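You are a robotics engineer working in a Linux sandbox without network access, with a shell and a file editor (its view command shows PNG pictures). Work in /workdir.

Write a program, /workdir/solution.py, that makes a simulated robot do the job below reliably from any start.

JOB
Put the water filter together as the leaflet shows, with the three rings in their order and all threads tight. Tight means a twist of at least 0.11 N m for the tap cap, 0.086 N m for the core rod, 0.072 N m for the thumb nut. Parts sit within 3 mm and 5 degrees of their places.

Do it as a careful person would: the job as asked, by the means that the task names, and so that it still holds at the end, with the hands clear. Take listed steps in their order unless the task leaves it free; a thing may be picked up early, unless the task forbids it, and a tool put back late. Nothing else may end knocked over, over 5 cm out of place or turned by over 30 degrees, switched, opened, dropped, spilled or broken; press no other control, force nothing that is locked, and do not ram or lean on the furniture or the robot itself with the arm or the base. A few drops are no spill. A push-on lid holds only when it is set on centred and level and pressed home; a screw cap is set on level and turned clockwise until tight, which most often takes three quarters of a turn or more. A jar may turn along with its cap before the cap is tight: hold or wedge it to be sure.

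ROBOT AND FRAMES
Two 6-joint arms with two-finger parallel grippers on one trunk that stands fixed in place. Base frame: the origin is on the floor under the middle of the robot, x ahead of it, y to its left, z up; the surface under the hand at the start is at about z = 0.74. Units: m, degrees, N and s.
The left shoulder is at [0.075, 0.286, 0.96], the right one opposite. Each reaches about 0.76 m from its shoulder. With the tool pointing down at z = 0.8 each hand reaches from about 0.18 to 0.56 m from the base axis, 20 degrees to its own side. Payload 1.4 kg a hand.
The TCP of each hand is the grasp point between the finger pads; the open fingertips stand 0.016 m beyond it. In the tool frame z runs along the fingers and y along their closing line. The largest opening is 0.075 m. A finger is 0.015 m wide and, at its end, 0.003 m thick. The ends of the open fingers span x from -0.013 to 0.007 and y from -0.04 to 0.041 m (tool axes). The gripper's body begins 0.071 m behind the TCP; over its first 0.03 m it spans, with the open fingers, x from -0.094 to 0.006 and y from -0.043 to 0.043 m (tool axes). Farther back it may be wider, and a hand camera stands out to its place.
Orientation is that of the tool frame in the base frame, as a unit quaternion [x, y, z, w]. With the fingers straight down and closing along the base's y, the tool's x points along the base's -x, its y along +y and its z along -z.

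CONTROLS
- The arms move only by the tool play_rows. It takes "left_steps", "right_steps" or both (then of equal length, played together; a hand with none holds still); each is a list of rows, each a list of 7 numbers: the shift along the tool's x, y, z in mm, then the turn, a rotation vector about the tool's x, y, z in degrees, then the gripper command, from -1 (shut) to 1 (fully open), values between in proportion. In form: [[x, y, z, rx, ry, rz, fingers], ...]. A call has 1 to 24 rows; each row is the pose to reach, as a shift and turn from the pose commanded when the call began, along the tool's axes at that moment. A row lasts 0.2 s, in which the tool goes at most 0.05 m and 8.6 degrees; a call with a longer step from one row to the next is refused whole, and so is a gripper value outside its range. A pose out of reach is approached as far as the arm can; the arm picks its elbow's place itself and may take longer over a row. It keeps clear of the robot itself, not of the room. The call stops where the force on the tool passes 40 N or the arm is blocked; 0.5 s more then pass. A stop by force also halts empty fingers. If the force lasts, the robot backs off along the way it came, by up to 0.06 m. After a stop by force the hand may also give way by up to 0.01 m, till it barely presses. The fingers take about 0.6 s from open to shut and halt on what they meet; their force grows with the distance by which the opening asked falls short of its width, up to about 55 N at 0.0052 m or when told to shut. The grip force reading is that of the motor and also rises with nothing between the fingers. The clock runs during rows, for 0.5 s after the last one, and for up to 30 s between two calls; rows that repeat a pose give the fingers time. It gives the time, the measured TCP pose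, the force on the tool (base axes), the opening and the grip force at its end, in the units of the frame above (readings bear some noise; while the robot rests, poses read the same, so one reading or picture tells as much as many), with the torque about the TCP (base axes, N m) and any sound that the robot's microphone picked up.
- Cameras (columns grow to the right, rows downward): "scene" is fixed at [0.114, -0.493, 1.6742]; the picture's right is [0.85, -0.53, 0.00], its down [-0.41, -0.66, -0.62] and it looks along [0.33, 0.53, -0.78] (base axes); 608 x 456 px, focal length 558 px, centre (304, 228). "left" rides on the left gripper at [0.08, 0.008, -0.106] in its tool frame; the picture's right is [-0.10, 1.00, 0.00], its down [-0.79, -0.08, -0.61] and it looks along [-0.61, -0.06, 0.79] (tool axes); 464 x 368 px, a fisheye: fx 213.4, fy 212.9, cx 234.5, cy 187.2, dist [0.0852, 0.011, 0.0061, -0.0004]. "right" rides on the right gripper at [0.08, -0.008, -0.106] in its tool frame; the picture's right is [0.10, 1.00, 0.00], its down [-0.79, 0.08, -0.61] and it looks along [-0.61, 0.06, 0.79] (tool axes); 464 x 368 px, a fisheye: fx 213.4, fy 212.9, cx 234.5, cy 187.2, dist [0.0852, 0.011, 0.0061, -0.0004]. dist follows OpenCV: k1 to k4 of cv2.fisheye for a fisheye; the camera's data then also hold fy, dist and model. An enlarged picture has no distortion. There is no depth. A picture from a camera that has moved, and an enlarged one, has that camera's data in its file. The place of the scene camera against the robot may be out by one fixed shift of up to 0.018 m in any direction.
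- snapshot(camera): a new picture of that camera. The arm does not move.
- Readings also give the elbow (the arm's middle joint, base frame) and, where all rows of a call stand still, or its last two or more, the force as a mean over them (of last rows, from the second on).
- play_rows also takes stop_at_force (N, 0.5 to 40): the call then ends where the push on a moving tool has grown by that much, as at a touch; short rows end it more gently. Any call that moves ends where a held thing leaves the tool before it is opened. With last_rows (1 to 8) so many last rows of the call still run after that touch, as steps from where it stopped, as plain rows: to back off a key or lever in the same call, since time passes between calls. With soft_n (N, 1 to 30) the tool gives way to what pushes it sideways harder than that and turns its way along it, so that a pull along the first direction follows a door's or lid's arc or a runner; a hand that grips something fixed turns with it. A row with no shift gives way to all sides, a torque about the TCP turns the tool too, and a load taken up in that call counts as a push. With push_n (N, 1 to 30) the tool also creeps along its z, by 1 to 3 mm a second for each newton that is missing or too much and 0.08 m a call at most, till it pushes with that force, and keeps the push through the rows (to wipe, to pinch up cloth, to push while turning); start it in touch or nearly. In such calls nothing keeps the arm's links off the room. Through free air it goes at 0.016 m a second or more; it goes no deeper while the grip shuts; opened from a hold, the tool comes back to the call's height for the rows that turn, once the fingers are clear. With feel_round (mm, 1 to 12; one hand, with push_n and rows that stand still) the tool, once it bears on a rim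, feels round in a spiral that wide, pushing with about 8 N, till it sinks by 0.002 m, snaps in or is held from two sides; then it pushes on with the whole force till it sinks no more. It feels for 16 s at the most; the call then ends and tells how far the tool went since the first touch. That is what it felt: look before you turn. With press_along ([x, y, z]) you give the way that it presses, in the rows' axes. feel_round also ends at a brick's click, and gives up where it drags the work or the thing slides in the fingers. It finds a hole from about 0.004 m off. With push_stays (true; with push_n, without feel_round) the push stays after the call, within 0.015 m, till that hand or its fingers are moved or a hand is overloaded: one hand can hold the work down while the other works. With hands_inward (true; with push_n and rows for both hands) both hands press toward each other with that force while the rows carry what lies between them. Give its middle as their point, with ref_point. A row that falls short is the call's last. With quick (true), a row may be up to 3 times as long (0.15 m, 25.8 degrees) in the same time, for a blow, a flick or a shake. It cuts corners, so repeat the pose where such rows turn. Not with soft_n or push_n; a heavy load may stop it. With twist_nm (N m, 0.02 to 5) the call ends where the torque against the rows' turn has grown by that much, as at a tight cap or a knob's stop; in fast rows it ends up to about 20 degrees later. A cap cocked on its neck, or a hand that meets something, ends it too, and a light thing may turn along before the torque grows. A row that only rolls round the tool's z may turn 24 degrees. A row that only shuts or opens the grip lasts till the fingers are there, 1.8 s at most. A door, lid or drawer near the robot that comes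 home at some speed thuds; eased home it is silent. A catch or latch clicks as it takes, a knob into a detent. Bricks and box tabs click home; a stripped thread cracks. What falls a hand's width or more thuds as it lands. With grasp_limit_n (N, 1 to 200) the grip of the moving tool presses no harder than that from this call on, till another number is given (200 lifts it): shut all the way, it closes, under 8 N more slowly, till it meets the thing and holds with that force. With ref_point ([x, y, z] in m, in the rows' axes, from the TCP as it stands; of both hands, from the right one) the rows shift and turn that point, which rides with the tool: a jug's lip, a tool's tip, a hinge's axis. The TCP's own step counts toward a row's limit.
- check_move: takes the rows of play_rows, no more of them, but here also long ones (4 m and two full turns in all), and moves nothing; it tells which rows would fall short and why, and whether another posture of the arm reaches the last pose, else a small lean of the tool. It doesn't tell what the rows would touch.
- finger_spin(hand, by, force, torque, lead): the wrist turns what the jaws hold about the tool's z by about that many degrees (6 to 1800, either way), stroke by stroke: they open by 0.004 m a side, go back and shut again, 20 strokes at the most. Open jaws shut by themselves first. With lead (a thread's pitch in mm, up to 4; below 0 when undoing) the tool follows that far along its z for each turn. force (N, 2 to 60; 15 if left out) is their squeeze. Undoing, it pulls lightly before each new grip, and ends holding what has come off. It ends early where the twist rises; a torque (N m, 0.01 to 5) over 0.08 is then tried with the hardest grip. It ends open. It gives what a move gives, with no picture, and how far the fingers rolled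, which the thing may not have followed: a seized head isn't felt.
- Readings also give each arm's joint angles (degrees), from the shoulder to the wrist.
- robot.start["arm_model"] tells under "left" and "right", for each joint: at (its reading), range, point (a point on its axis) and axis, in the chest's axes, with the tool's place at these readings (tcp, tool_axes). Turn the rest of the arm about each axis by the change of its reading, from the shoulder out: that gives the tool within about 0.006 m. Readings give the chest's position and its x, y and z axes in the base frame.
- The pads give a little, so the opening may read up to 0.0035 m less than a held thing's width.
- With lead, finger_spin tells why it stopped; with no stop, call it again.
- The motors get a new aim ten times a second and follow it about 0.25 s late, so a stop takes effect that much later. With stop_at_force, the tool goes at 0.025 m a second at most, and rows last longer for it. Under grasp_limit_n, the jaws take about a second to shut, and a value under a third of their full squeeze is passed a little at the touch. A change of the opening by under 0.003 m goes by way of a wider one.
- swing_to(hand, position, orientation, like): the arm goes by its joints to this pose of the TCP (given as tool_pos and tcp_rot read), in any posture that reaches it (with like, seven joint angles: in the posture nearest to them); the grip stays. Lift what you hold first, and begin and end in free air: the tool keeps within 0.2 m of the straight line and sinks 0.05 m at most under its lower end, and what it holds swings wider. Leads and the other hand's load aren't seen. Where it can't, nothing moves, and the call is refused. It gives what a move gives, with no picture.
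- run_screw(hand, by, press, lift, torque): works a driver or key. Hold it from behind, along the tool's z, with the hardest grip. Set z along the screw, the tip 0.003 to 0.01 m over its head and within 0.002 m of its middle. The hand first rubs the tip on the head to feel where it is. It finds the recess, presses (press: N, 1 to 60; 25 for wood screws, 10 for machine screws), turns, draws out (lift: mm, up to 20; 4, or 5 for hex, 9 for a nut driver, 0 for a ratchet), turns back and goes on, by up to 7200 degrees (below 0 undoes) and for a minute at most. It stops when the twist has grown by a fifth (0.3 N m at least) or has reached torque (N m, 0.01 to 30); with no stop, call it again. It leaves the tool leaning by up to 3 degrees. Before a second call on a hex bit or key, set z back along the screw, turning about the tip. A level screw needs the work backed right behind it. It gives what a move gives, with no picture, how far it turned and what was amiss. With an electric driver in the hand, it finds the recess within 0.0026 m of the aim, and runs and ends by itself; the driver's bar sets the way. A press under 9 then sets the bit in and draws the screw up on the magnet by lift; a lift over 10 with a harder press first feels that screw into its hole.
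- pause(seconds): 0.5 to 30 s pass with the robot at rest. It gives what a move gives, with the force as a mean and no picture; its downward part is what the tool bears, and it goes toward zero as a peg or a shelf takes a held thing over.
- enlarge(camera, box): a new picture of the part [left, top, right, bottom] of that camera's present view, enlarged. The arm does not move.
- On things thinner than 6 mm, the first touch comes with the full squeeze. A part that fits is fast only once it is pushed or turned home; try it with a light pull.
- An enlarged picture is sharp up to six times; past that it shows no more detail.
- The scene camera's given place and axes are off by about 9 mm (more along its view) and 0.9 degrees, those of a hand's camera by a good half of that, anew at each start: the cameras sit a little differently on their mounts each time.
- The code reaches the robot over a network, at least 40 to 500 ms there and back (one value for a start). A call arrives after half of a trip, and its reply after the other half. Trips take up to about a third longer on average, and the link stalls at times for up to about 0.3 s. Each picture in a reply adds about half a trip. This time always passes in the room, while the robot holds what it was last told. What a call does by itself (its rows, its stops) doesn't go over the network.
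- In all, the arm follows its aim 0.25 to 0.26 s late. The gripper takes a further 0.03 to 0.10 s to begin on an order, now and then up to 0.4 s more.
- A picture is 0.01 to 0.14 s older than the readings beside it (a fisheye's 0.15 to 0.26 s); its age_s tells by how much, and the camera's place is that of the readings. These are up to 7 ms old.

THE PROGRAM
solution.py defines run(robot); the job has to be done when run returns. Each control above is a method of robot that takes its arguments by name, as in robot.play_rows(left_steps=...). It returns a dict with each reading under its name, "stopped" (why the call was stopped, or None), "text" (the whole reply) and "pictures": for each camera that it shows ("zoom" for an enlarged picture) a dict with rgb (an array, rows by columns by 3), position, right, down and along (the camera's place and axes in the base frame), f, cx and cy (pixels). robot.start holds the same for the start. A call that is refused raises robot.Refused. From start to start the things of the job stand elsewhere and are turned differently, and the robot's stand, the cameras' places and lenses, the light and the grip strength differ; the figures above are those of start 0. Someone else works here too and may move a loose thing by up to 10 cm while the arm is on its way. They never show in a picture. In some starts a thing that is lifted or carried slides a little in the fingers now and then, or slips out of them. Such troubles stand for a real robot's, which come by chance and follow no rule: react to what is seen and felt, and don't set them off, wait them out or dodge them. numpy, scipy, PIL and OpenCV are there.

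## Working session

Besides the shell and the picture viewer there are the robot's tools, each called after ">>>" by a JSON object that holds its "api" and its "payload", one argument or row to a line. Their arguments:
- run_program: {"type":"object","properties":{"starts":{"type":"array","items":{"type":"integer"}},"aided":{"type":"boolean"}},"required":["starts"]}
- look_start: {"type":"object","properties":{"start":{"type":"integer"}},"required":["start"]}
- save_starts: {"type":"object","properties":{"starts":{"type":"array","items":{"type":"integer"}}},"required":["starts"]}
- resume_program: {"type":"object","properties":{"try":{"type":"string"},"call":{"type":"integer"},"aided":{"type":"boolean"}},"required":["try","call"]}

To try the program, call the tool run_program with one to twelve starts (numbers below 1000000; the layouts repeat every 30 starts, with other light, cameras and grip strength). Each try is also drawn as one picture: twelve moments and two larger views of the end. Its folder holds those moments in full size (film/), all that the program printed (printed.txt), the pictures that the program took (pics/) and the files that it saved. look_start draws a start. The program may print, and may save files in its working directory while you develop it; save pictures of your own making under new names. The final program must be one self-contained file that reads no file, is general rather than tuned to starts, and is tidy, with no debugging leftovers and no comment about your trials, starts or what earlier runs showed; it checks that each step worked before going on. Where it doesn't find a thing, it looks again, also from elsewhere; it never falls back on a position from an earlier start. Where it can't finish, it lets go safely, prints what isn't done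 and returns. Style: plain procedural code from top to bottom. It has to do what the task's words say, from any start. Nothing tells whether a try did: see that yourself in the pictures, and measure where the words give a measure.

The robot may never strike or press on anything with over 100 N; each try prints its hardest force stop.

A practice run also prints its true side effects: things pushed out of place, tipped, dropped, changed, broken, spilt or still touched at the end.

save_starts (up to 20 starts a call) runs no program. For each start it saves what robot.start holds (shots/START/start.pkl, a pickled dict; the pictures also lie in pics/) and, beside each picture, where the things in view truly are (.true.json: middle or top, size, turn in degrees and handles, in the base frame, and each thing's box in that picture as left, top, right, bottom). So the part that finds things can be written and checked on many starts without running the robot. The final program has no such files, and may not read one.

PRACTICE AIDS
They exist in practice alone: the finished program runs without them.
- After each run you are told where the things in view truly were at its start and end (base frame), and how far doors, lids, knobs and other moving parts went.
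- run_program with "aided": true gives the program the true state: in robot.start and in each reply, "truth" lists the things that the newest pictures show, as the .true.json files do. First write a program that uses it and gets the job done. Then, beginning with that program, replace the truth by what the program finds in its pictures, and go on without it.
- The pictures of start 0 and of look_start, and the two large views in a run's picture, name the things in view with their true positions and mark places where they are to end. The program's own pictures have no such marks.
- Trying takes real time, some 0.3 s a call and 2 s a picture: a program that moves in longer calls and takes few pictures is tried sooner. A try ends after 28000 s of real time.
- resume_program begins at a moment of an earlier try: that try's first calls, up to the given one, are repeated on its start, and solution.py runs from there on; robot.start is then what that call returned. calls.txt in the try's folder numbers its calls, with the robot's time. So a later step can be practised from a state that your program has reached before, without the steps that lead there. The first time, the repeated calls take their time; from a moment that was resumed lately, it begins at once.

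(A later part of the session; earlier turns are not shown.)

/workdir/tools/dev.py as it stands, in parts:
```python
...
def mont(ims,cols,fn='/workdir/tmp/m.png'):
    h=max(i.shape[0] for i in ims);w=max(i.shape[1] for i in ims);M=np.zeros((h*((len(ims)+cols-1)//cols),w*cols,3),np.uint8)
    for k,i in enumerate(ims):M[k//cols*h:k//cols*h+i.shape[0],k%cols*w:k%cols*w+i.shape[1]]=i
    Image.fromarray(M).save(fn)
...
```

```bash
cd /workdir; sed -n '1740,2059p' solution.py; cat tools/mont.py; cat tools/slips.py | head -40; cat runs/036_start22/pics/837_zoom.json
```

```text
def circling(T, width):
    """Poses that circle out from this one by so many mm, and back."""
    return shift(about(Z, np.arange(16) * 60)[:, :3, 0] * width * np.sin(np.linspace(0.3, np.pi, 16))[:, None]) @ T


def bring(hand, name):
    """Carry the held part to above its place; the tank's pose as the hand sees it there."""
    tank = things["tank"]["pose"]
    held = upright_hold(hand, tank)
    lift_clear(hand)
    value = fit_merit(hand, name, held[None])[0]
    if value.max() < -2:
        set_down(hand, name, free_spot(name, hand, []))
        raise RuntimeError("the " + name + " has slid in the fingers")
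    above = shift(apply(tank, seat_of(name) * [1, 1, 0] + (PART[name]["meets"][0] + 16) * Z)) @ about(Z, YAWS) @ held
    goal = above[np.argmax(value - shunned(above, "bring " + name))]
    job["misses"].append(("bring " + name, goal[:3, 1]))
    travel(hand, goal)
    tank = line_up(hand, name)
    job["misses"].pop()
    return tank


def insert(hand, name):
    """Carry the held part to the tank and lower it into its place, or onto its thread."""
    meets, bottom, tank = PART[name]["meets"], PART[name]["seat"] + thread_left(name), bring(hand, name)
    creep(hand, over_seat(hand, name, tank, meets[0] + 5), 2, 2)
    if len(meets) > 1 and not lower(hand, name, tank, meets[1] + 7, 6):
        raise RuntimeError("the " + name + " catches on the way to its place")
    tank = enter(hand, name, meets[-1], bottom)
    for shake in (0, 2, 4):
        if shake:
            slide(hand, circling(over_seat(hand, name, tank, off_seat(hand, name, tank)[2] + 1), shake))
        if off_seat(hand, name, tank)[2] < bottom + 2 or lower(hand, name, tank, bottom, 6):
            slide(hand, [over_seat(hand, name, tank, bottom - 0.5)] * 2, press=2.5)
            return
    if name in THREAD or off_seat(hand, name, tank)[2] > min(bottom + 6, meets[-1] - 3):
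        raise RuntimeError("the " + name + " does not go all the way down")


def thread_left(name):
    """How far the part still has to sink on its thread."""
    _, pitch, length = THREAD.get(name, (0, 0, 0))
    return np.clip(length - job["turned"], 0, length) * pitch / 360


def on_thread(name, tank):
    return shift(apply(tank, seat_of(name) + thread_left(name) * Z))


def see_on_tank(hand, name):
    """Pictures of the part in its place, and the tank's pose as they show it."""
    T = on_thread(name, things["tank"]["pose"])
    views = [look(hand), look(hand, around(name, T, 20))]
    return views, see_tank(views, [(model_of(name), T)])


def yaw_of(hand):
    return heading(tool_at(hand)[:3, 1]) - 90


def room_to_turn(hand, name, way, given=0):
    """For each pitch, how far the hand can go on round the part, clockwise (1) or back (-1).

    So many of the first degrees are taken as given."""
    side = round((yaw_of(hand) - way * given - YAWS[0]) / 10)
    room = swing_room(hand, name, grip(name, PITCHES))[int(way < 0), :, side % len(YAWS)]
    return np.minimum(room + way * (yaw_of(hand) - YAWS[0] - 10 * side), 180)


def room_ahead(hand, name, way, given=0):
    return room_to_turn(hand, name, way, given)[np.abs(PITCHES - pitch_of(tool_at(hand))).argmin()]


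def regrip(hand, name, way):
    """Open the fingers, swing back round the part as far as there is room, and take hold of it anew."""
    arm, change = arms[hand], np.abs(PITCHES - pitch_of(tool_at(hand)))
    rooms = room_to_turn(hand, name, -way, 20)
    best = np.where(change < 12, rooms + room_to_turn(hand, name, way) - 2 * change, -np.inf).argmax()
    back = yaw_of(hand) + way * np.linspace(0, rooms[best], int(rooms[best] / 18) + 2)
    held = about(Z, back) @ grip(name, PITCHES[best])
    aims = [arm["q"]] * 3 + list(aims_for(hand, shift(place(held_pose(hand))) @ held))
    follow(hand, aims, [0] + [unload(hand)] * (len(aims) - 1))
    renew_aim(hand)
    T = on_thread(name, see_on_tank(hand, name)[1])
    if np.linalg.norm(place(T) - place(things[name]["pose"])) > 18:
        rise(hand, hover(name))
        raise RuntimeError("the " + name + " is no longer between the fingers")
    creep(hand, T @ held[-1], 1.5, 2)
    shut(hand, name, T, held[-1])


def stroke(hand, name, angle, press, **options):
    """Turn the held part clockwise, pressing down, and lead it back to where it first stood; False at a stop."""
    steps = np.linspace(0, angle, int(abs(angle) / 13) + 3)[1:]
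    centre, end = place(held_pose(hand)), yaw_of(hand) - angle
    back = np.clip(job["axis"] - centre[:2], -7, 7) * max(abs(angle), 60) / 140
    path = centre + np.outer(steps / angle, [*back, -angle * THREAD[name][1] / 360])
    aims = aims_for(hand, shift(path) @ about(Z, -steps) @ shift(-centre) @ tool_at(hand), press)
    ran = play(hand, aims, quick=True, **options)
    job["turned"] += angle - (yaw_of(hand) - end + 180) % 360 + 180
    if not holds(hand, name):
        raise RuntimeError("the fingers have lost the " + name)
    return ran


def wind(hand, name, angle, press, **options):
    """Turn the held part by so many degrees clockwise, stroke by stroke; a stop ends it early."""
    way, goal = np.sign(angle), job["turned"] + angle
    for _ in range(int(abs(angle) / 20) + 1):
        size = way * (goal - job["turned"])
        if size < 5:
            return
        room = room_ahead(hand, name, way)
        if room < min(size, 15):
            regrip(hand, name, way)
            room = room_ahead(hand, name, way, 20)
        if not stroke(hand, name, way * min(size, room), press, **options):
            return


def stays_on(hand, name):
    """Whether the thread holds the held part against a light pull."""
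    start = tool_at(hand)
    slide(hand, between(start, shift(8 * Z) @ start, 3))
    lifted = off_seat(hand, name, line_up(hand, name))[2] - PART[name]["seat"] - thread_left(name)
    if lifted > 3.5:
        job["turned"] = 0
        return False
    slide(hand, between(tool_at(hand), start, 2))
    return True


def start_thread(hand, name):
    """Settle the held part level on its thread, give it its first turn, and see that the thread has caught it."""
    down = over_seat(hand, name, line_up(hand, name), PART[name]["seat"] + thread_left(name) - 0.5)
    slide(hand, [*between(tool_at(hand), down, 2, 2), *circling(down, 3)], press=2.5)
    job["axis"] = place(held_pose(hand))[:2]
    stroke(hand, name, max(room_ahead(hand, name, 1), 10), 2.5)
    if not stays_on(hand, name):
        raise RuntimeError("the thread has not caught the " + name)


def bite(hand, name):
    """Turn the held part a little; the twist that this met, as a multiple of a tight one.

    Pressing down keeps the tank from turning, but pressing on the tap would tip it. So a cap that drags the tank
    along counts as twice as tight as it has to be."""
    before = things["tank"]["pose"]
    wind(hand, name, 8, 2 if name == "cap" else 8)
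    twist = job["reply"][hand + "_ft_torque"][2] - IDLE_TWIST
    if name == "cap" and turn_of(before @ inverse(see_on_tank(hand, name)[1]))[2] > 4:
        return 2
    return twist / THREAD[name][0]


def screw(hand, name):
    """Turn the held part clockwise, at last in short bites, until several of them in a row find it tight."""
    length, firm = THREAD[name][2], []
    if job["turned"] == 0:
        start_thread(hand, name)
    while len(firm) < 2 or len(firm) < 5 and firm[-1] < 1.7:
        if job["turned"] > length + 450:
            raise RuntimeError("the " + name + " does not get tight")
        if job["turned"] < length - 40 and not firm:
            wind(hand, name, length - 30 - job["turned"], 2, twist_nm=0.15)
        tightness = bite(hand, name)
        firm = firm + [tightness] if tightness > 1 else []
    if job["turned"] < length - 90:
        unscrew(hand, name)
        raise RuntimeError("the " + name + " was cocked on its thread")


def unscrew(hand, name):
    """Turn the held part back until a light pull lifts it off its thread."""
    for beyond in (30, 120, 240):
        wind(hand, name, -beyond - job["turned"], -1, twist_nm=0.4)
        if not stays_on(hand, name):
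            return
    raise RuntimeError("the " + name + " does not come off its thread")


def sits(hand, name):
    """Whether the hand's pictures show the part in its place; if it has hung up above that, note where."""
    views, tank = see_on_tank(hand, name)
    covers, seat, found = [(model_of("tank"), tank)], tank @ shift(seat_of(name)), []
    for up in range(0, PART[name]["meets"][-1] - PART[name]["seat"] + 6, 5):
        T, score, _ = fit(views, model_of(name), seat @ shift(up * Z), (2, 3, 0.01), covers=covers)
        found.append((score * colour_share(views[0], name, T, covers)[0] ** 0.5, T))
        if found[-1][0] > 0.45:
            break
    score, T = max(found, key=lambda pair: pair[0])
    if score < 0.38:
        things[name]["state"] = "lost"
        return False
    things[name].update(pose=shift(place(T)), state="loose")
    return np.abs(place(inverse(seat) @ T)).max() < 3.5 and lean(inverse(seat) @ T) < 4


def stand_back(hand):
    """Go to where the camera sees the whole tank."""
    at = place(things["tank"]["pose"]) + max(height("tank") + 70, 280) * Z
    out = (at - place(arms[hand]["base"])) * [1, 1, 0]
    T = shift(at - 110 * unit(out)) @ about(Z, heading(out)) @ about(Y, 154)
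    travel(hand, T, None if arms[hand]["load"] else WIDE_OPEN)


def pick_up(name):
    """Take a part so that it can be fitted; from an awkward place it is moved to a better one first."""
    fresh = stands(things[name]["pose"])
    if fresh:
        job["turned"] = 0
    elif job["turned"]:
        things[name]["pose"] = on_thread(name, things["tank"]["pose"])
    value, *how = choose_grip(name, fit_merit)
    if fresh and value < 2.5:
        park(name, [])
        value, *how = choose_grip(name, fit_merit)
    if value < 0:
        raise RuntimeError("no hand can fit the " + name)
    take(name, *how)


def put_on(name):
    """Take a part, fit it and see that it sits."""
    if things[name]["state"] != "held":
        pick_up(name)
    hand = next(hand for hand in HANDS if arms[hand]["load"])
    if job["turned"] == 0:
        insert(hand, name)
    if name in THREAD:
        screw(hand, name)
    let_go(hand)
    if name == "lid" or name not in THREAD and not sits(hand, name):
        stand_back(hand)
        if not sits(hand, name):
            raise RuntimeError("the " + name + " does not sit in its place")
    job["fitted"].append(name)
    job["turned"] = 0
    del things[name]


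# ---------------------------------------------------------------- the job

def find_again(name):
    """Look for a lost part with both hands, the nearer one first: in its place, and all over the table."""
    last, views = place(things[name]["pose"]), []
    hands = sorted(HANDS, key=lambda hand: np.linalg.norm(place(arms[hand]["base"]) - last))
    for hand, least in zip(hands, (0.4, 0.25)):
        rest(other_hand(hand))
        if name == "tank" and "deck" in job["fitted"]:
            stand_back(hand)
            tank_in([look(hand)])
        elif last[2] > TABLE + 40 and from_seat(name, last) < 60 and not arms[hand]["load"]:
            stand_back(hand)
            sits(hand, name)
        if things[name]["state"] == "lost":
            views += look_round(hand)
            find_stray(views, name, least)
        if things[name]["state"] != "lost":
            return
    raise RuntimeError("the " + name + " is nowhere in sight")


def recover():
    """After a mishap, free the hands that have lost their load, find what is lost and stand up what has fallen."""
    for hand in HANDS:
        if arms[hand]["load"] and not holds(hand, arms[hand]["load"][0]):
            name = arms[hand]["load"][0]
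            let_go(hand)
            things[name]["state"] = "lost"
            sight(hand, name)
        elif arms[hand]["load"] and things["tank"]["state"] == "lost":
            if job["turned"]:
                let_go(hand)
            else:
                lift_clear(hand)
    for name in list(things):
        if things[name]["state"] == "lost":
            find_again(name)
        if things[name]["state"] == "loose" and fallen(things[name]["pose"]):
            stand_up(name)


def persist(step, *what):
    """Do a step, and try it again where something goes wrong, every third time with a new grip."""
    for tries in range(1, 10):
        try:
            recover()
            for hand in HANDS if tries in (4, 7) else ():
                empty(hand)
            return step(*what)
        except (RuntimeError, job["robot"].Refused) as trouble:
            if tries == 9:
                raise


def withdraw(hand):
    """Leave this hand empty and clear of the work."""
    for _ in range(3):
        try:
            empty(hand)
            return rest(hand)
        except (RuntimeError, job["robot"].Refused) as trouble:
            reason = str(trouble)
    print("The " + hand + " hand is not at rest because " + reason + ".")


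def run(robot):
    set_up(robot)
    try:
        persist(survey)
        persist(place_tank)
        for name in list(PART)[1:]:
            persist(put_on, name)
    except (RuntimeError, robot.Refused) as trouble:
        print("Stopped because " + str(trouble) + ". Not fitted:", ", ".join(list(PART)[1 + len(job["fitted"]):]))
    for hand in HANDS:
        withdraw(hand)
import sys
from PIL import Image, ImageDraw
# usage: mont.py out cols scale files...
out=sys.argv[1]; cols=int(sys.argv[2]); sc=float(sys.argv[3]); fs=sys.argv[4:]
ims=[Image.open(f).convert('RGB') for f in fs]
ims=[i.resize((int(i.width*sc),int(i.height*sc)),Image.LANCZOS) for i in ims]
w=max(i.width for i in ims);h=max(i.height for i in ims)
rows=(len(ims)+cols-1)//cols
M=Image.new('RGB',(w*cols,h*rows))
for k,i in enumerate(ims):
    d=ImageDraw.Draw(i); t='/'.join(fs[k].split('/')[-3::2]); d.rectangle([0,0,6*len(t)+4,11],fill=(0,0,0)); d.text((2,0),t,fill=(255,255,0))
    M.paste(i,((k%cols)*w,(k//cols)*h))
M.save(out)
from dev import *
import re
for f in sorted(sum([glob.glob('runs/'+g+'/out.txt') for g in sys.argv[1:]],[])):
    L=open(f).read().split('\n')
    for i,l in enumerate(L):
        m=re.match(r'\[(\d+) (\d+)\] TROUBLE the fingers have lost the (.*)',l)
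        if not m:continue
        n=m[3];run=os.path.dirname(f)
        g=[x for x in L[:i] if ' grip '+n in x][-1].split(n)[1];s=[x for x in L[:i] if ' shut '+n in x][-1]
        try:d=restore(run+'/k%04d_trouble.pkl'%int(m[1]))
        except Exception as e:print(run,n,e);continue
        h=next(h for h in HANDS if arms[h]['load']);p=place(held_pose(h))-TABLE*Z;p0=place(things[n]['pose'])-TABLE*Z
        nx=[k for k in sorted(glob.glob(run+'/k*.pkl')) if int(os.path.basename(k)[1:5])>int(m[1])]
        t=pickle.load(open(nx[min(1,len(nx)-1)],'rb'))['truth'][n] if nx else None
        r=re.search(r'row (\d+)',L[i-1])
        print(run[5:],n,'pitch',g.split('ahead')[1].split()[0],'gap,F',*s.split(n)[1].split()[:2],'calls',int(m[1])-int(s[1:].split()[0]),'row',r and r[1],'from',p0.round(),'lost at',p.round(),'ends',t and (np.array(t['centre'])*1000-TABLE*Z).round(),t and t['tilt'])
{"position": [0.2728, 0.1033, 1.1273], "right": [0.7518, 0.659, 0.0238], "down": [0.3362, -0.4139, 0.846], "along": [0.5674, -0.6279, -0.5327], "f": 687.0, "cx": 215.5, "cy": 318.7, "age_s": 0.245}
```

```bash
cd /workdir; cat > tools/check_pics.py <<'E'
import sys,glob,cv2,numpy as np,subprocess,os
out=[]
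for run in sorted(glob.glob('runs/'+sys.argv[1]+'_*')):
    best=None
    for f in sorted(glob.glob(run+'/pics/*_zoom.png'),key=lambda f:int(os.path.basename(f).split('_')[0])):
        h=cv2.cvtColor(cv2.imread(f),cv2.COLOR_BGR2HSV).astype(float)
        y=((h[...,0]*2>42)&(h[...,0]*2<66)&(h[...,1]>100)&(h[...,2]>90))
        r=(((h[...,0]*2<12)|(h[...,0]*2>355))&(h[...,1]>110)&(h[...,2]>50))
        if y.mean()>0.012 and r.mean()>0.004: best=f
    out.append(best)
print(out)
subprocess.run(['python','tools/mont.py',sys.argv[2],'5','0.62']+out)
E
python tools/check_pics.py 036 /tmp/rings.png
```

```text
['runs/036_start20/pics/574_zoom.png', None, 'runs/036_start22/pics/538_zoom.png', 'runs/036_start23/pics/520_zoom.png', 'runs/036_start24/pics/523_zoom.png', 'runs/036_start25/pics/558_zoom.png', 'runs/036_start26/pics/561_zoom.png', 'runs/036_start27/pics/469_zoom.png', 'runs/036_start28/pics/036_zoom.png', 'runs/036_start29/pics/576_zoom.png']Traceback (most recent call last):
  File "/workdir/tools/check_pics.py", line 12, in <module>
    subprocess.run(['python','tools/mont.py',sys.argv[2],'5','0.62']+out)
    ~~~~~~~~~~~~~~^^^^^^^^^^^^^^^^^^^^^^^^^^^^^^^^^^^^^^^^^^^^^^^^^^^^^^^
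    with Popen(*popenargs, **kwargs) as process:
         ~~~~~^^^^^^^^^^^^^^^^^^^^^^
    self._execute_child(args, executable, preexec_fn, close_fds,
    ~~~~~~~~~~~~~~~~~~~^^^^^^^^^^^^^^^^^^^^^^^^^^^^^^^^^^^^^^^^^
                        pass_fds, cwd, env,
                        ^^^^^^^^^^^^^^^^^^^
    ...<5 lines>...
                        gid, gids, uid, umask,
                        ^^^^^^^^^^^^^^^^^^^^^^
                        start_new_session, process_group)
                        ^^^^^^^^^^^^^^^^^^^^^^^^^^^^^^^^^
    self.pid = _fork_exec(
               ~~~~~~~~~~^
            args, executable_list,
            ^^^^^^^^^^^^^^^^^^^^^^
    ...<6 lines>...
            process_group, gid, gids, uid, umask,
            ^^^^^^^^^^^^^^^^^^^^^^^^^^^^^^^^^^^^^
            preexec_fn, _USE_VFORK)
            ^^^^^^^^^^^^^^^^^^^^^^^
TypeError: expected str, bytes or os.PathLike object, not NoneType
```

View /tmp/rings.png

```text
The path /tmp/rings.png does not exist. Please provide a valid path.
```

```bash
cd /workdir; sed -i 's/(h\[...,0\]\*2<66)&(h\[...,1\]>100)/(h[...,0]*2<70)\&(h[...,1]>70)/; s/y.mean()>0.012 and r.mean()>0.004/y.mean()>0.006 and r.mean()>0.001/' tools/check_pics.py; python tools/check_pics.py 036 /tmp/rings.png
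```

```text
['runs/036_start20/pics/574_zoom.png', 'runs/036_start21/pics/495_zoom.png', 'runs/036_start22/pics/547_zoom.png', 'runs/036_start23/pics/532_zoom.png', 'runs/036_start24/pics/541_zoom.png', 'runs/036_start25/pics/594_zoom.png', 'runs/036_start26/pics/561_zoom.png', 'runs/036_start27/pics/474_zoom.png', 'runs/036_start28/pics/515_zoom.png', 'runs/036_start29/pics/576_zoom.png']
```

View /tmp/rings.png

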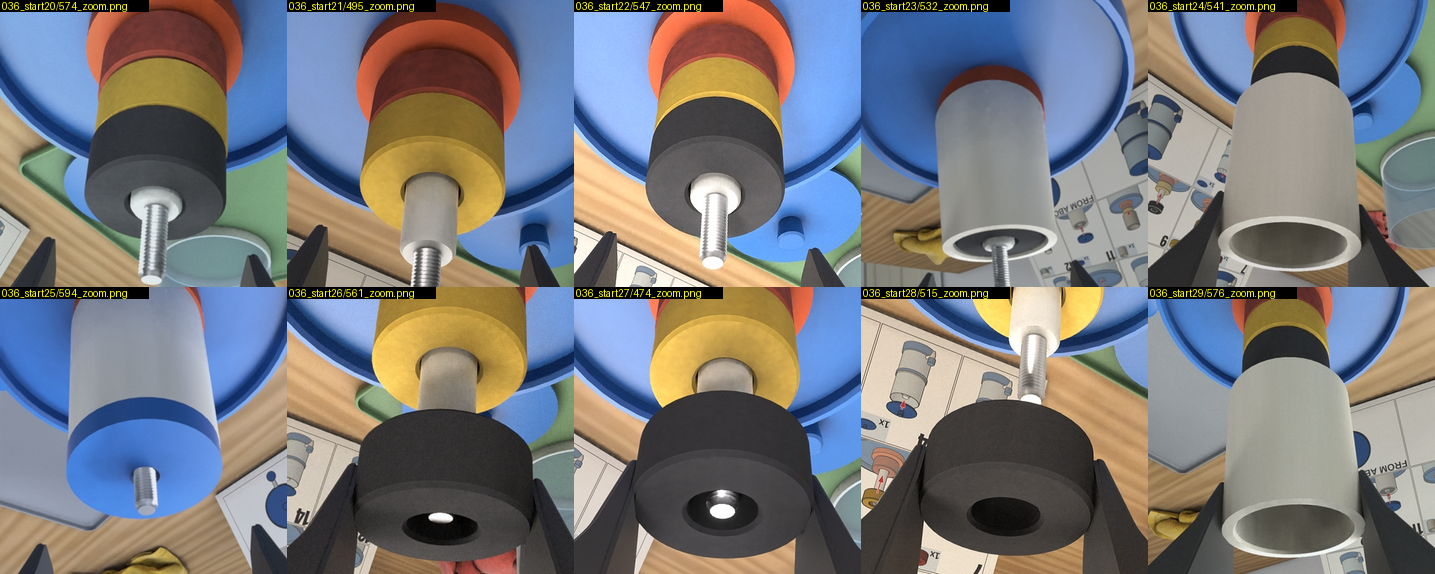

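```bash
cd /workdir; cat tools/leaf.py; cat > tools/check2.py <<'E'
import sys,glob,os,subprocess
def zs(s): return sorted(glob.glob('runs/036_start%d/pics/*_zoom.png'%s),key=lambda f:int(os.path.basename(f).split('_')[0]))
def at(s,n,offs):
    z=zs(s);i=[int(os.path.basename(f).split('_')[0]) for f in z].index(n);return [z[i+o] for o in offs]
subprocess.run(['python','tools/mont.py','/tmp/rings2.png','7','0.45']+at(21,495,range(1,8))+at(23,532,range(-8,-1))+at(25,594,range(-15,-8))+at(28,515,range(-3,4)))
out=[]
for s in range(20,30): out+=[zs(s)[k] for k in(-14,-12,-10,-8,-6,-4,-1)]
subprocess.run(['python','tools/mont.py','/tmp/nut1.png','7','0.45']+out[:35])
subprocess.run(['python','tools/mont.py','/tmp/nut2.png','7','0.45']+out[35:])
E
python tools/check2.py
```

```text
import cv2, json, numpy as np
# stitch zooms to a 6x canvas
S=6
can=np.zeros((456*S,608*S,3),np.uint8)
for i in [1,2,3,4,5,6,7,8,9]:
    im=cv2.imread(f'runs/002_start0/pics/{i:03d}_zoom.png'); j=json.load(open(f'runs/002_start0/pics/{i:03d}_zoom.json'))
    s=558.3*S/j['f']
    M=np.array([[s,0,304*S-j['cx']*s],[0,s,228*S-j['cy']*s]])
    w=cv2.warpAffine(im,M,(608*S,456*S),flags=cv2.INTER_CUBIC); m=cv2.warpAffine(np.ones(im.shape[:2],np.uint8)*255,M,(608*S,456*S))
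    m=cv2.erode(m,np.ones((5,5)))
    can[m==255]=w[m==255]
src=np.float32([[357,35],[510,150],[424,276],[292,170]])*S
dst=np.float32([[0,0],[1600,0],[1600,1300],[0,1300]])
cv2.imwrite('tmp/leaf.png',cv2.warpPerspective(can,cv2.getPerspectiveTransform(src,dst),(1600,1300),flags=cv2.INTER_CUBIC))
```

View /tmp/rings2.png

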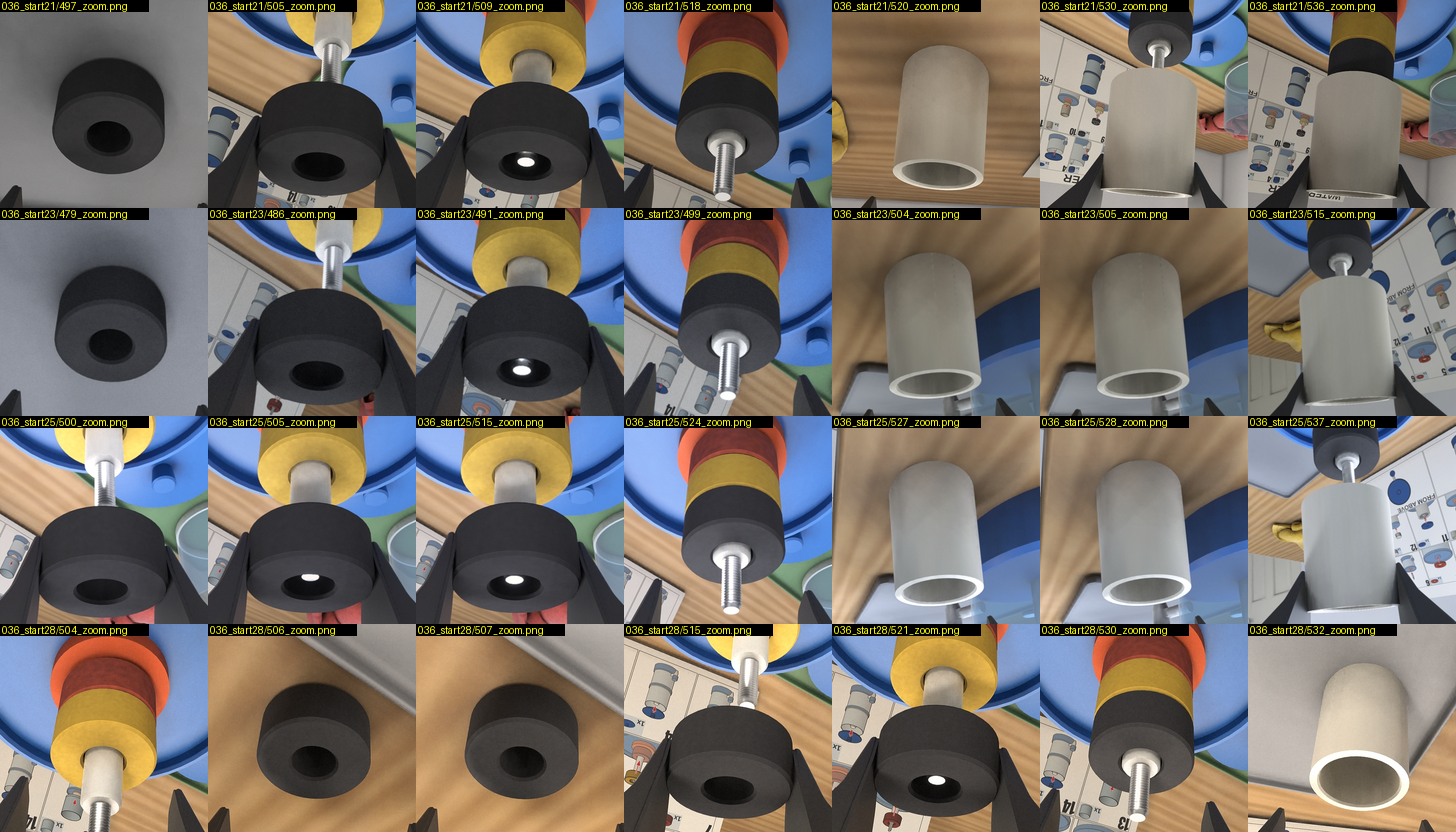

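View /tmp/nut1.png

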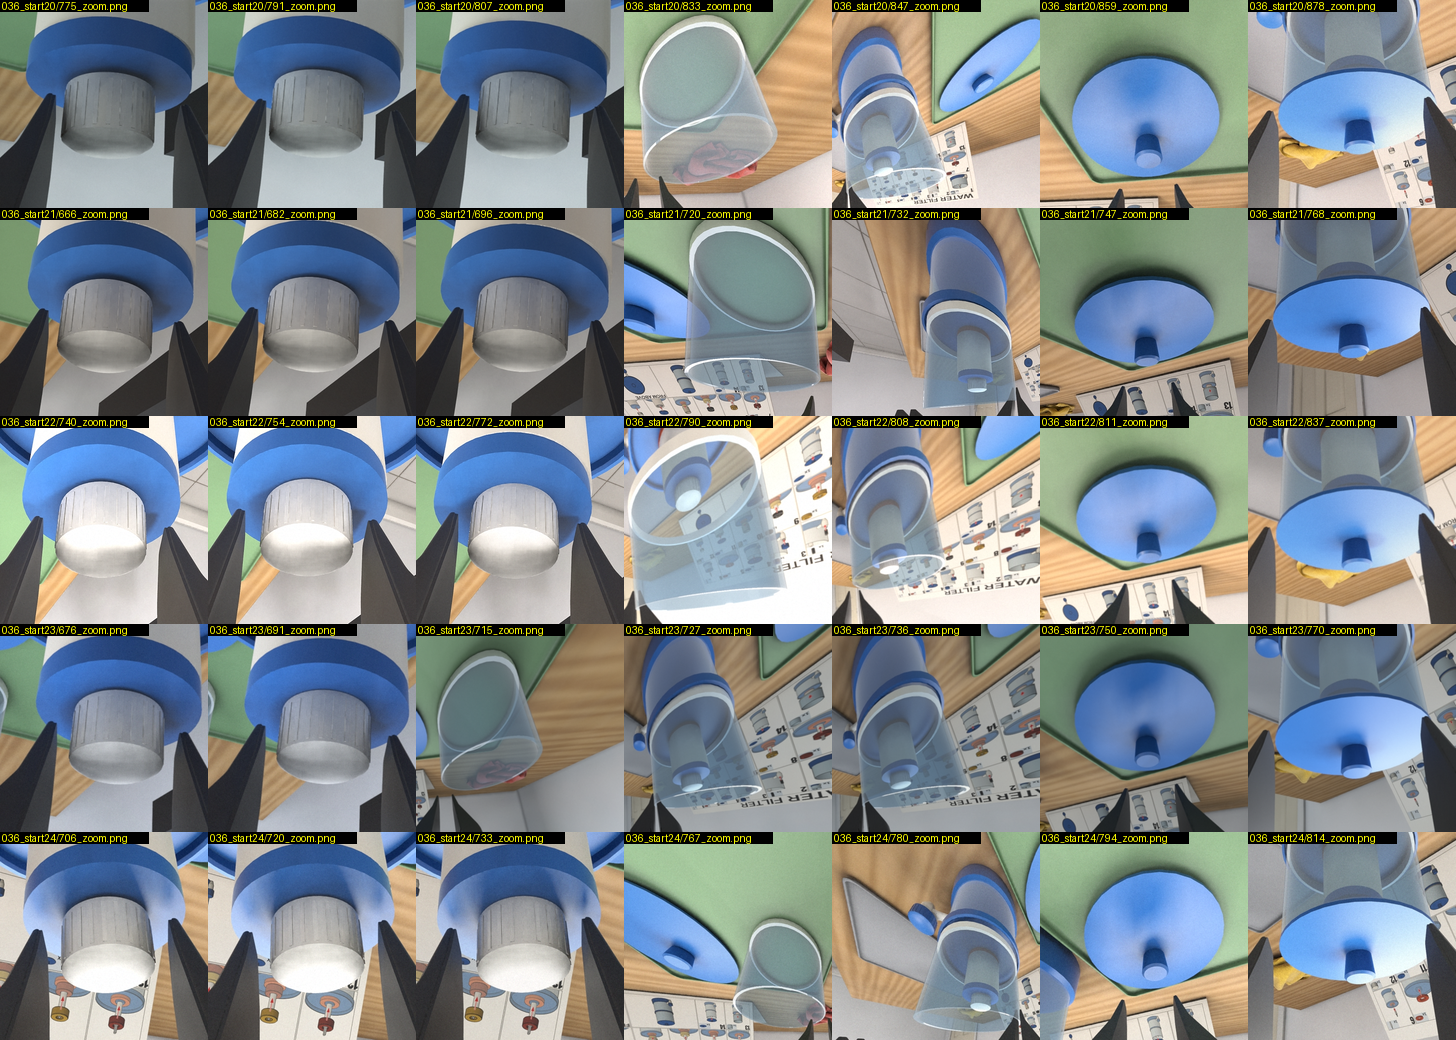

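View /tmp/nut2.png

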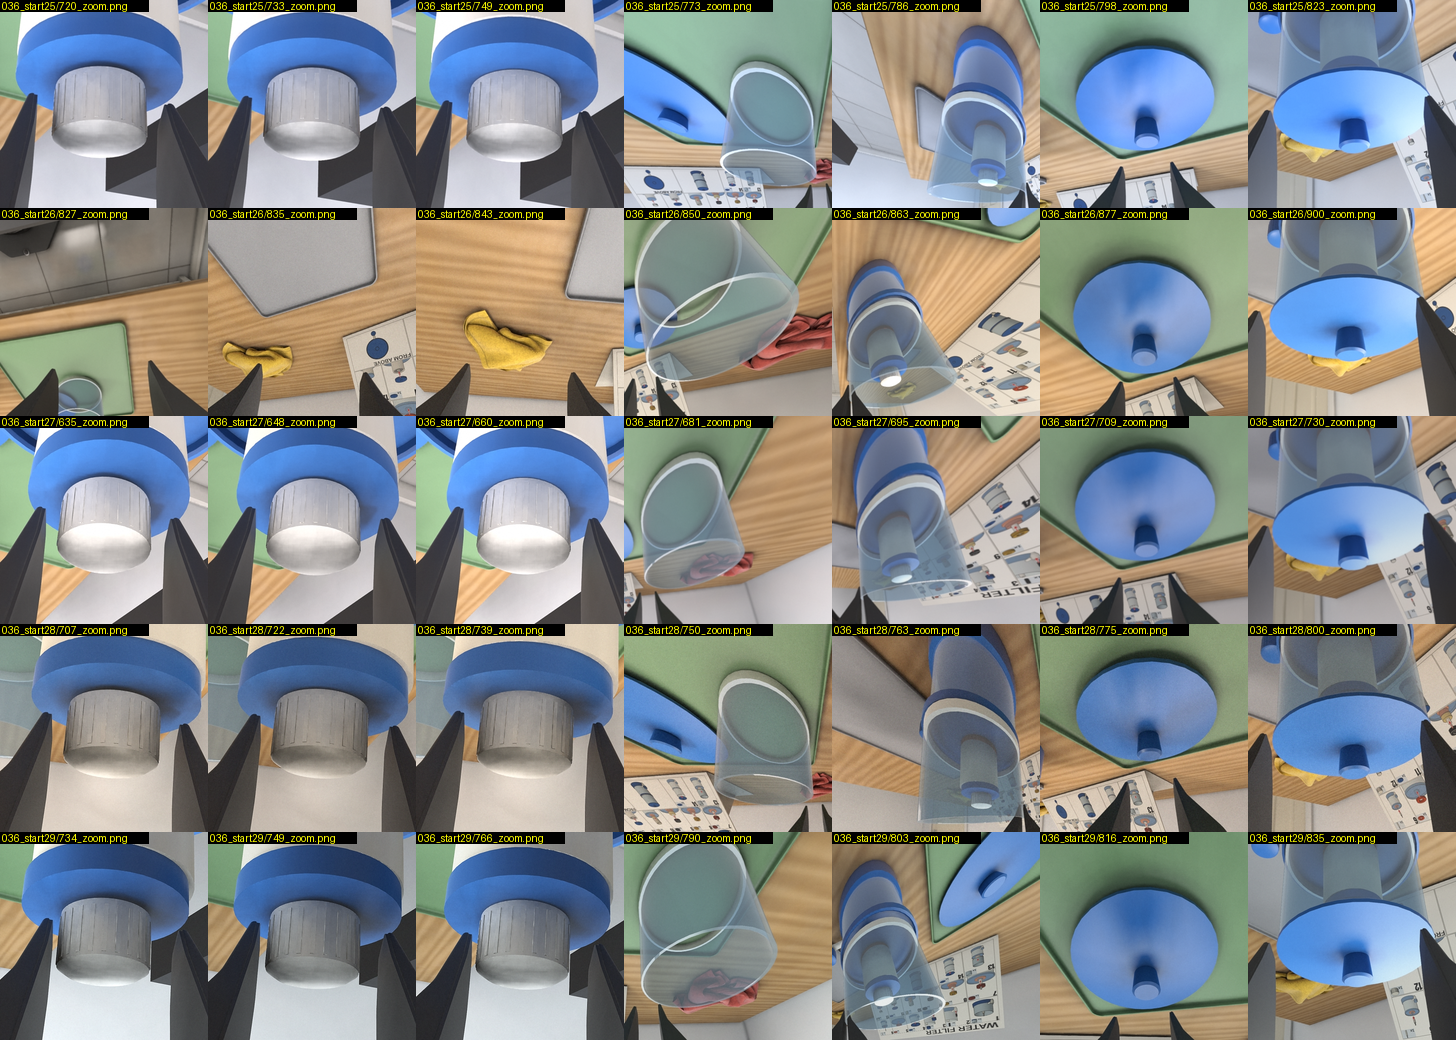

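```bash
cd /workdir; ls shots | tr '\n' ' '; ls runs/036_start20/film; python - <<'E'
from PIL import Image, ImageDraw
import glob
M=Image.new('RGB',(5*300,2*400))
for k,s in enumerate(range(20,30)):
    f=sorted(glob.glob('runs/036_start%d/film/*.png'%s))[10]
    i=Image.open(f).convert('RGB'); print(i.size)
    i=i.resize((300,225)); M.paste(i,((k%5)*300,(k//5)*400))
E
python tools/mont.py /tmp/f10.png 4 0.6 $(for s in 20 21 22 23 24 25 26 27 28 29; do ls runs/036_start$s/film/10_*; done)
```

```text
0 1 10 106 11 12 121 13 14 15 150 151 152 153 154 155 156 157 158 159 16 160 161 162 163 164 165 166 167 168 169 17 18 180 181 182 183 184 185 186 187 188 189 19 190 191 192 193 194 195 196 197 198 199 2 210 211 212 213 214 215 216 217 218 219 220 221 222 223 224 225 226 227 228 229 240 241 242 243 244 245 246 247 248 249 250 251 252 253 254 255 256 257 3 4 5 6 7 8 9 00_0s.png
01_62s.png
02_98s.png
03_125s.png
04_174s.png
05_243s.png
06_339s.png
07_466s.png
08_643s.png
09_752s.png
10_880s.png
11_991s.png
(640, 400)
(640, 400)
(640, 400)
(640, 400)
(640, 400)
(640, 400)
(640, 400)
(640, 400)
(640, 400)
(640, 400)
```

View /tmp/f10.png

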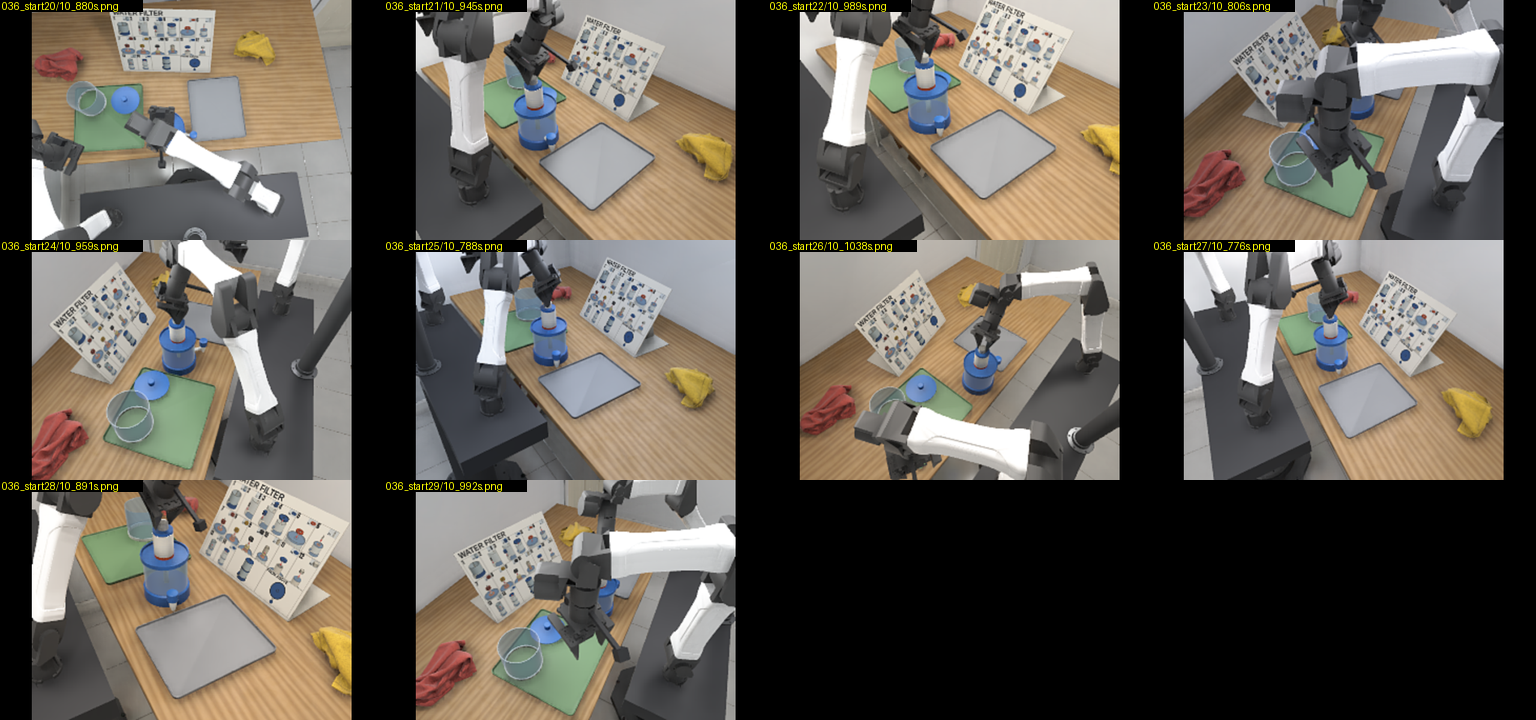

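View /workdir/tmp/leaf.png

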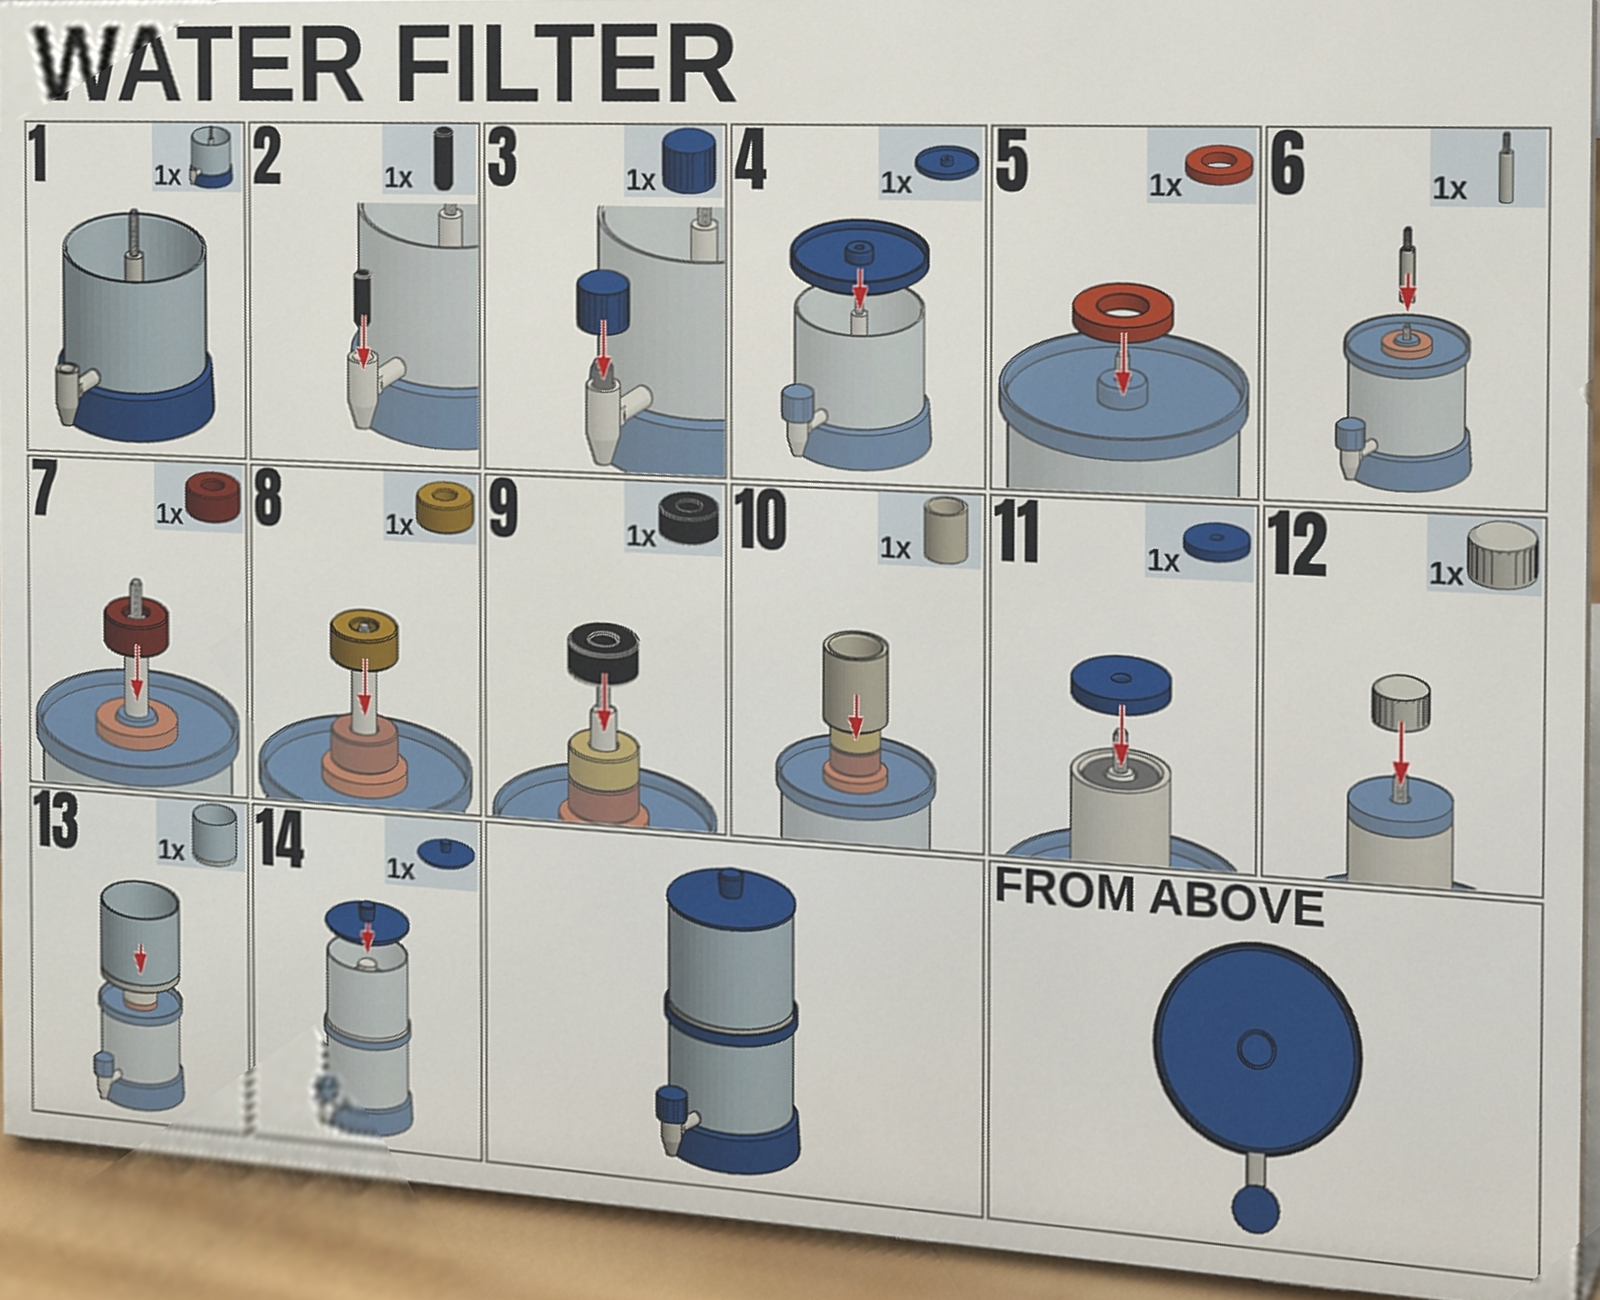

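```bash
cd /workdir; cat > tools/leaf_all.py <<'E'
import cv2,glob,numpy as np
ref=cv2.resize(cv2.imread('tmp/leaf.png'),(320,260),interpolation=cv2.INTER_AREA)
ref=cv2.resize(ref,None,fx=2,fy=2,interpolation=cv2.INTER_CUBIC)
sift=cv2.SIFT_create(); k0,d0=sift.detectAndCompute(cv2.cvtColor(ref,cv2.COLOR_BGR2GRAY),None)
bf=cv2.BFMatcher(); tiles=[]
for s in range(30):
    if s>=20: fs=glob.glob('runs/036_start%d/film/*.png'%s)+sorted(glob.glob('runs/036_start%d/pics/0[0-6]*.png'%s))
    else: fs=[f for d in glob.glob('shots/*') if int(d.split('/')[1])%30==s for f in glob.glob(d+'/pics/*.png')]
    best=(0,np.zeros_like(ref))
    for f in fs:
        im=cv2.resize(cv2.imread(f),None,fx=2,fy=2,interpolation=cv2.INTER_CUBIC)
        k,d=sift.detectAndCompute(cv2.cvtColor(im,cv2.COLOR_BGR2GRAY),None)
        if d is None or len(k)<10: continue
        m=[a for a,b in bf.knnMatch(d,d0,k=2) if a.distance<0.78*b.distance]
        if len(m)<12: continue
        H,inl=cv2.findHomography(np.float32([k[a.queryIdx].pt for a in m]),np.float32([k0[a.trainIdx].pt for a in m]),cv2.RANSAC,6)
        if H is None: continue
        p=np.float32([k0[a.trainIdx].pt for a in m])[inl.ravel()>0]
        p=np.unique(p.round(),axis=0)
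        n=((p[:,0]<320)&(p[:,1]>170)&(p[:,1]<340)).sum()
        if n>best[0]: best=(n,cv2.warpPerspective(im,H,(640,520)))
    t=best[1][175:335,0:300].copy(); cv2.putText(t,str(s),(2,155),0,0.6,(0,0,255),2); tiles.append(t)
cv2.imwrite('/tmp/leaves.png',np.vstack([np.hstack(tiles[i:i+5]) for i in range(0,30,5)]))
E
timeout 550 python tools/leaf_all.py
```

```text
(no output)
```

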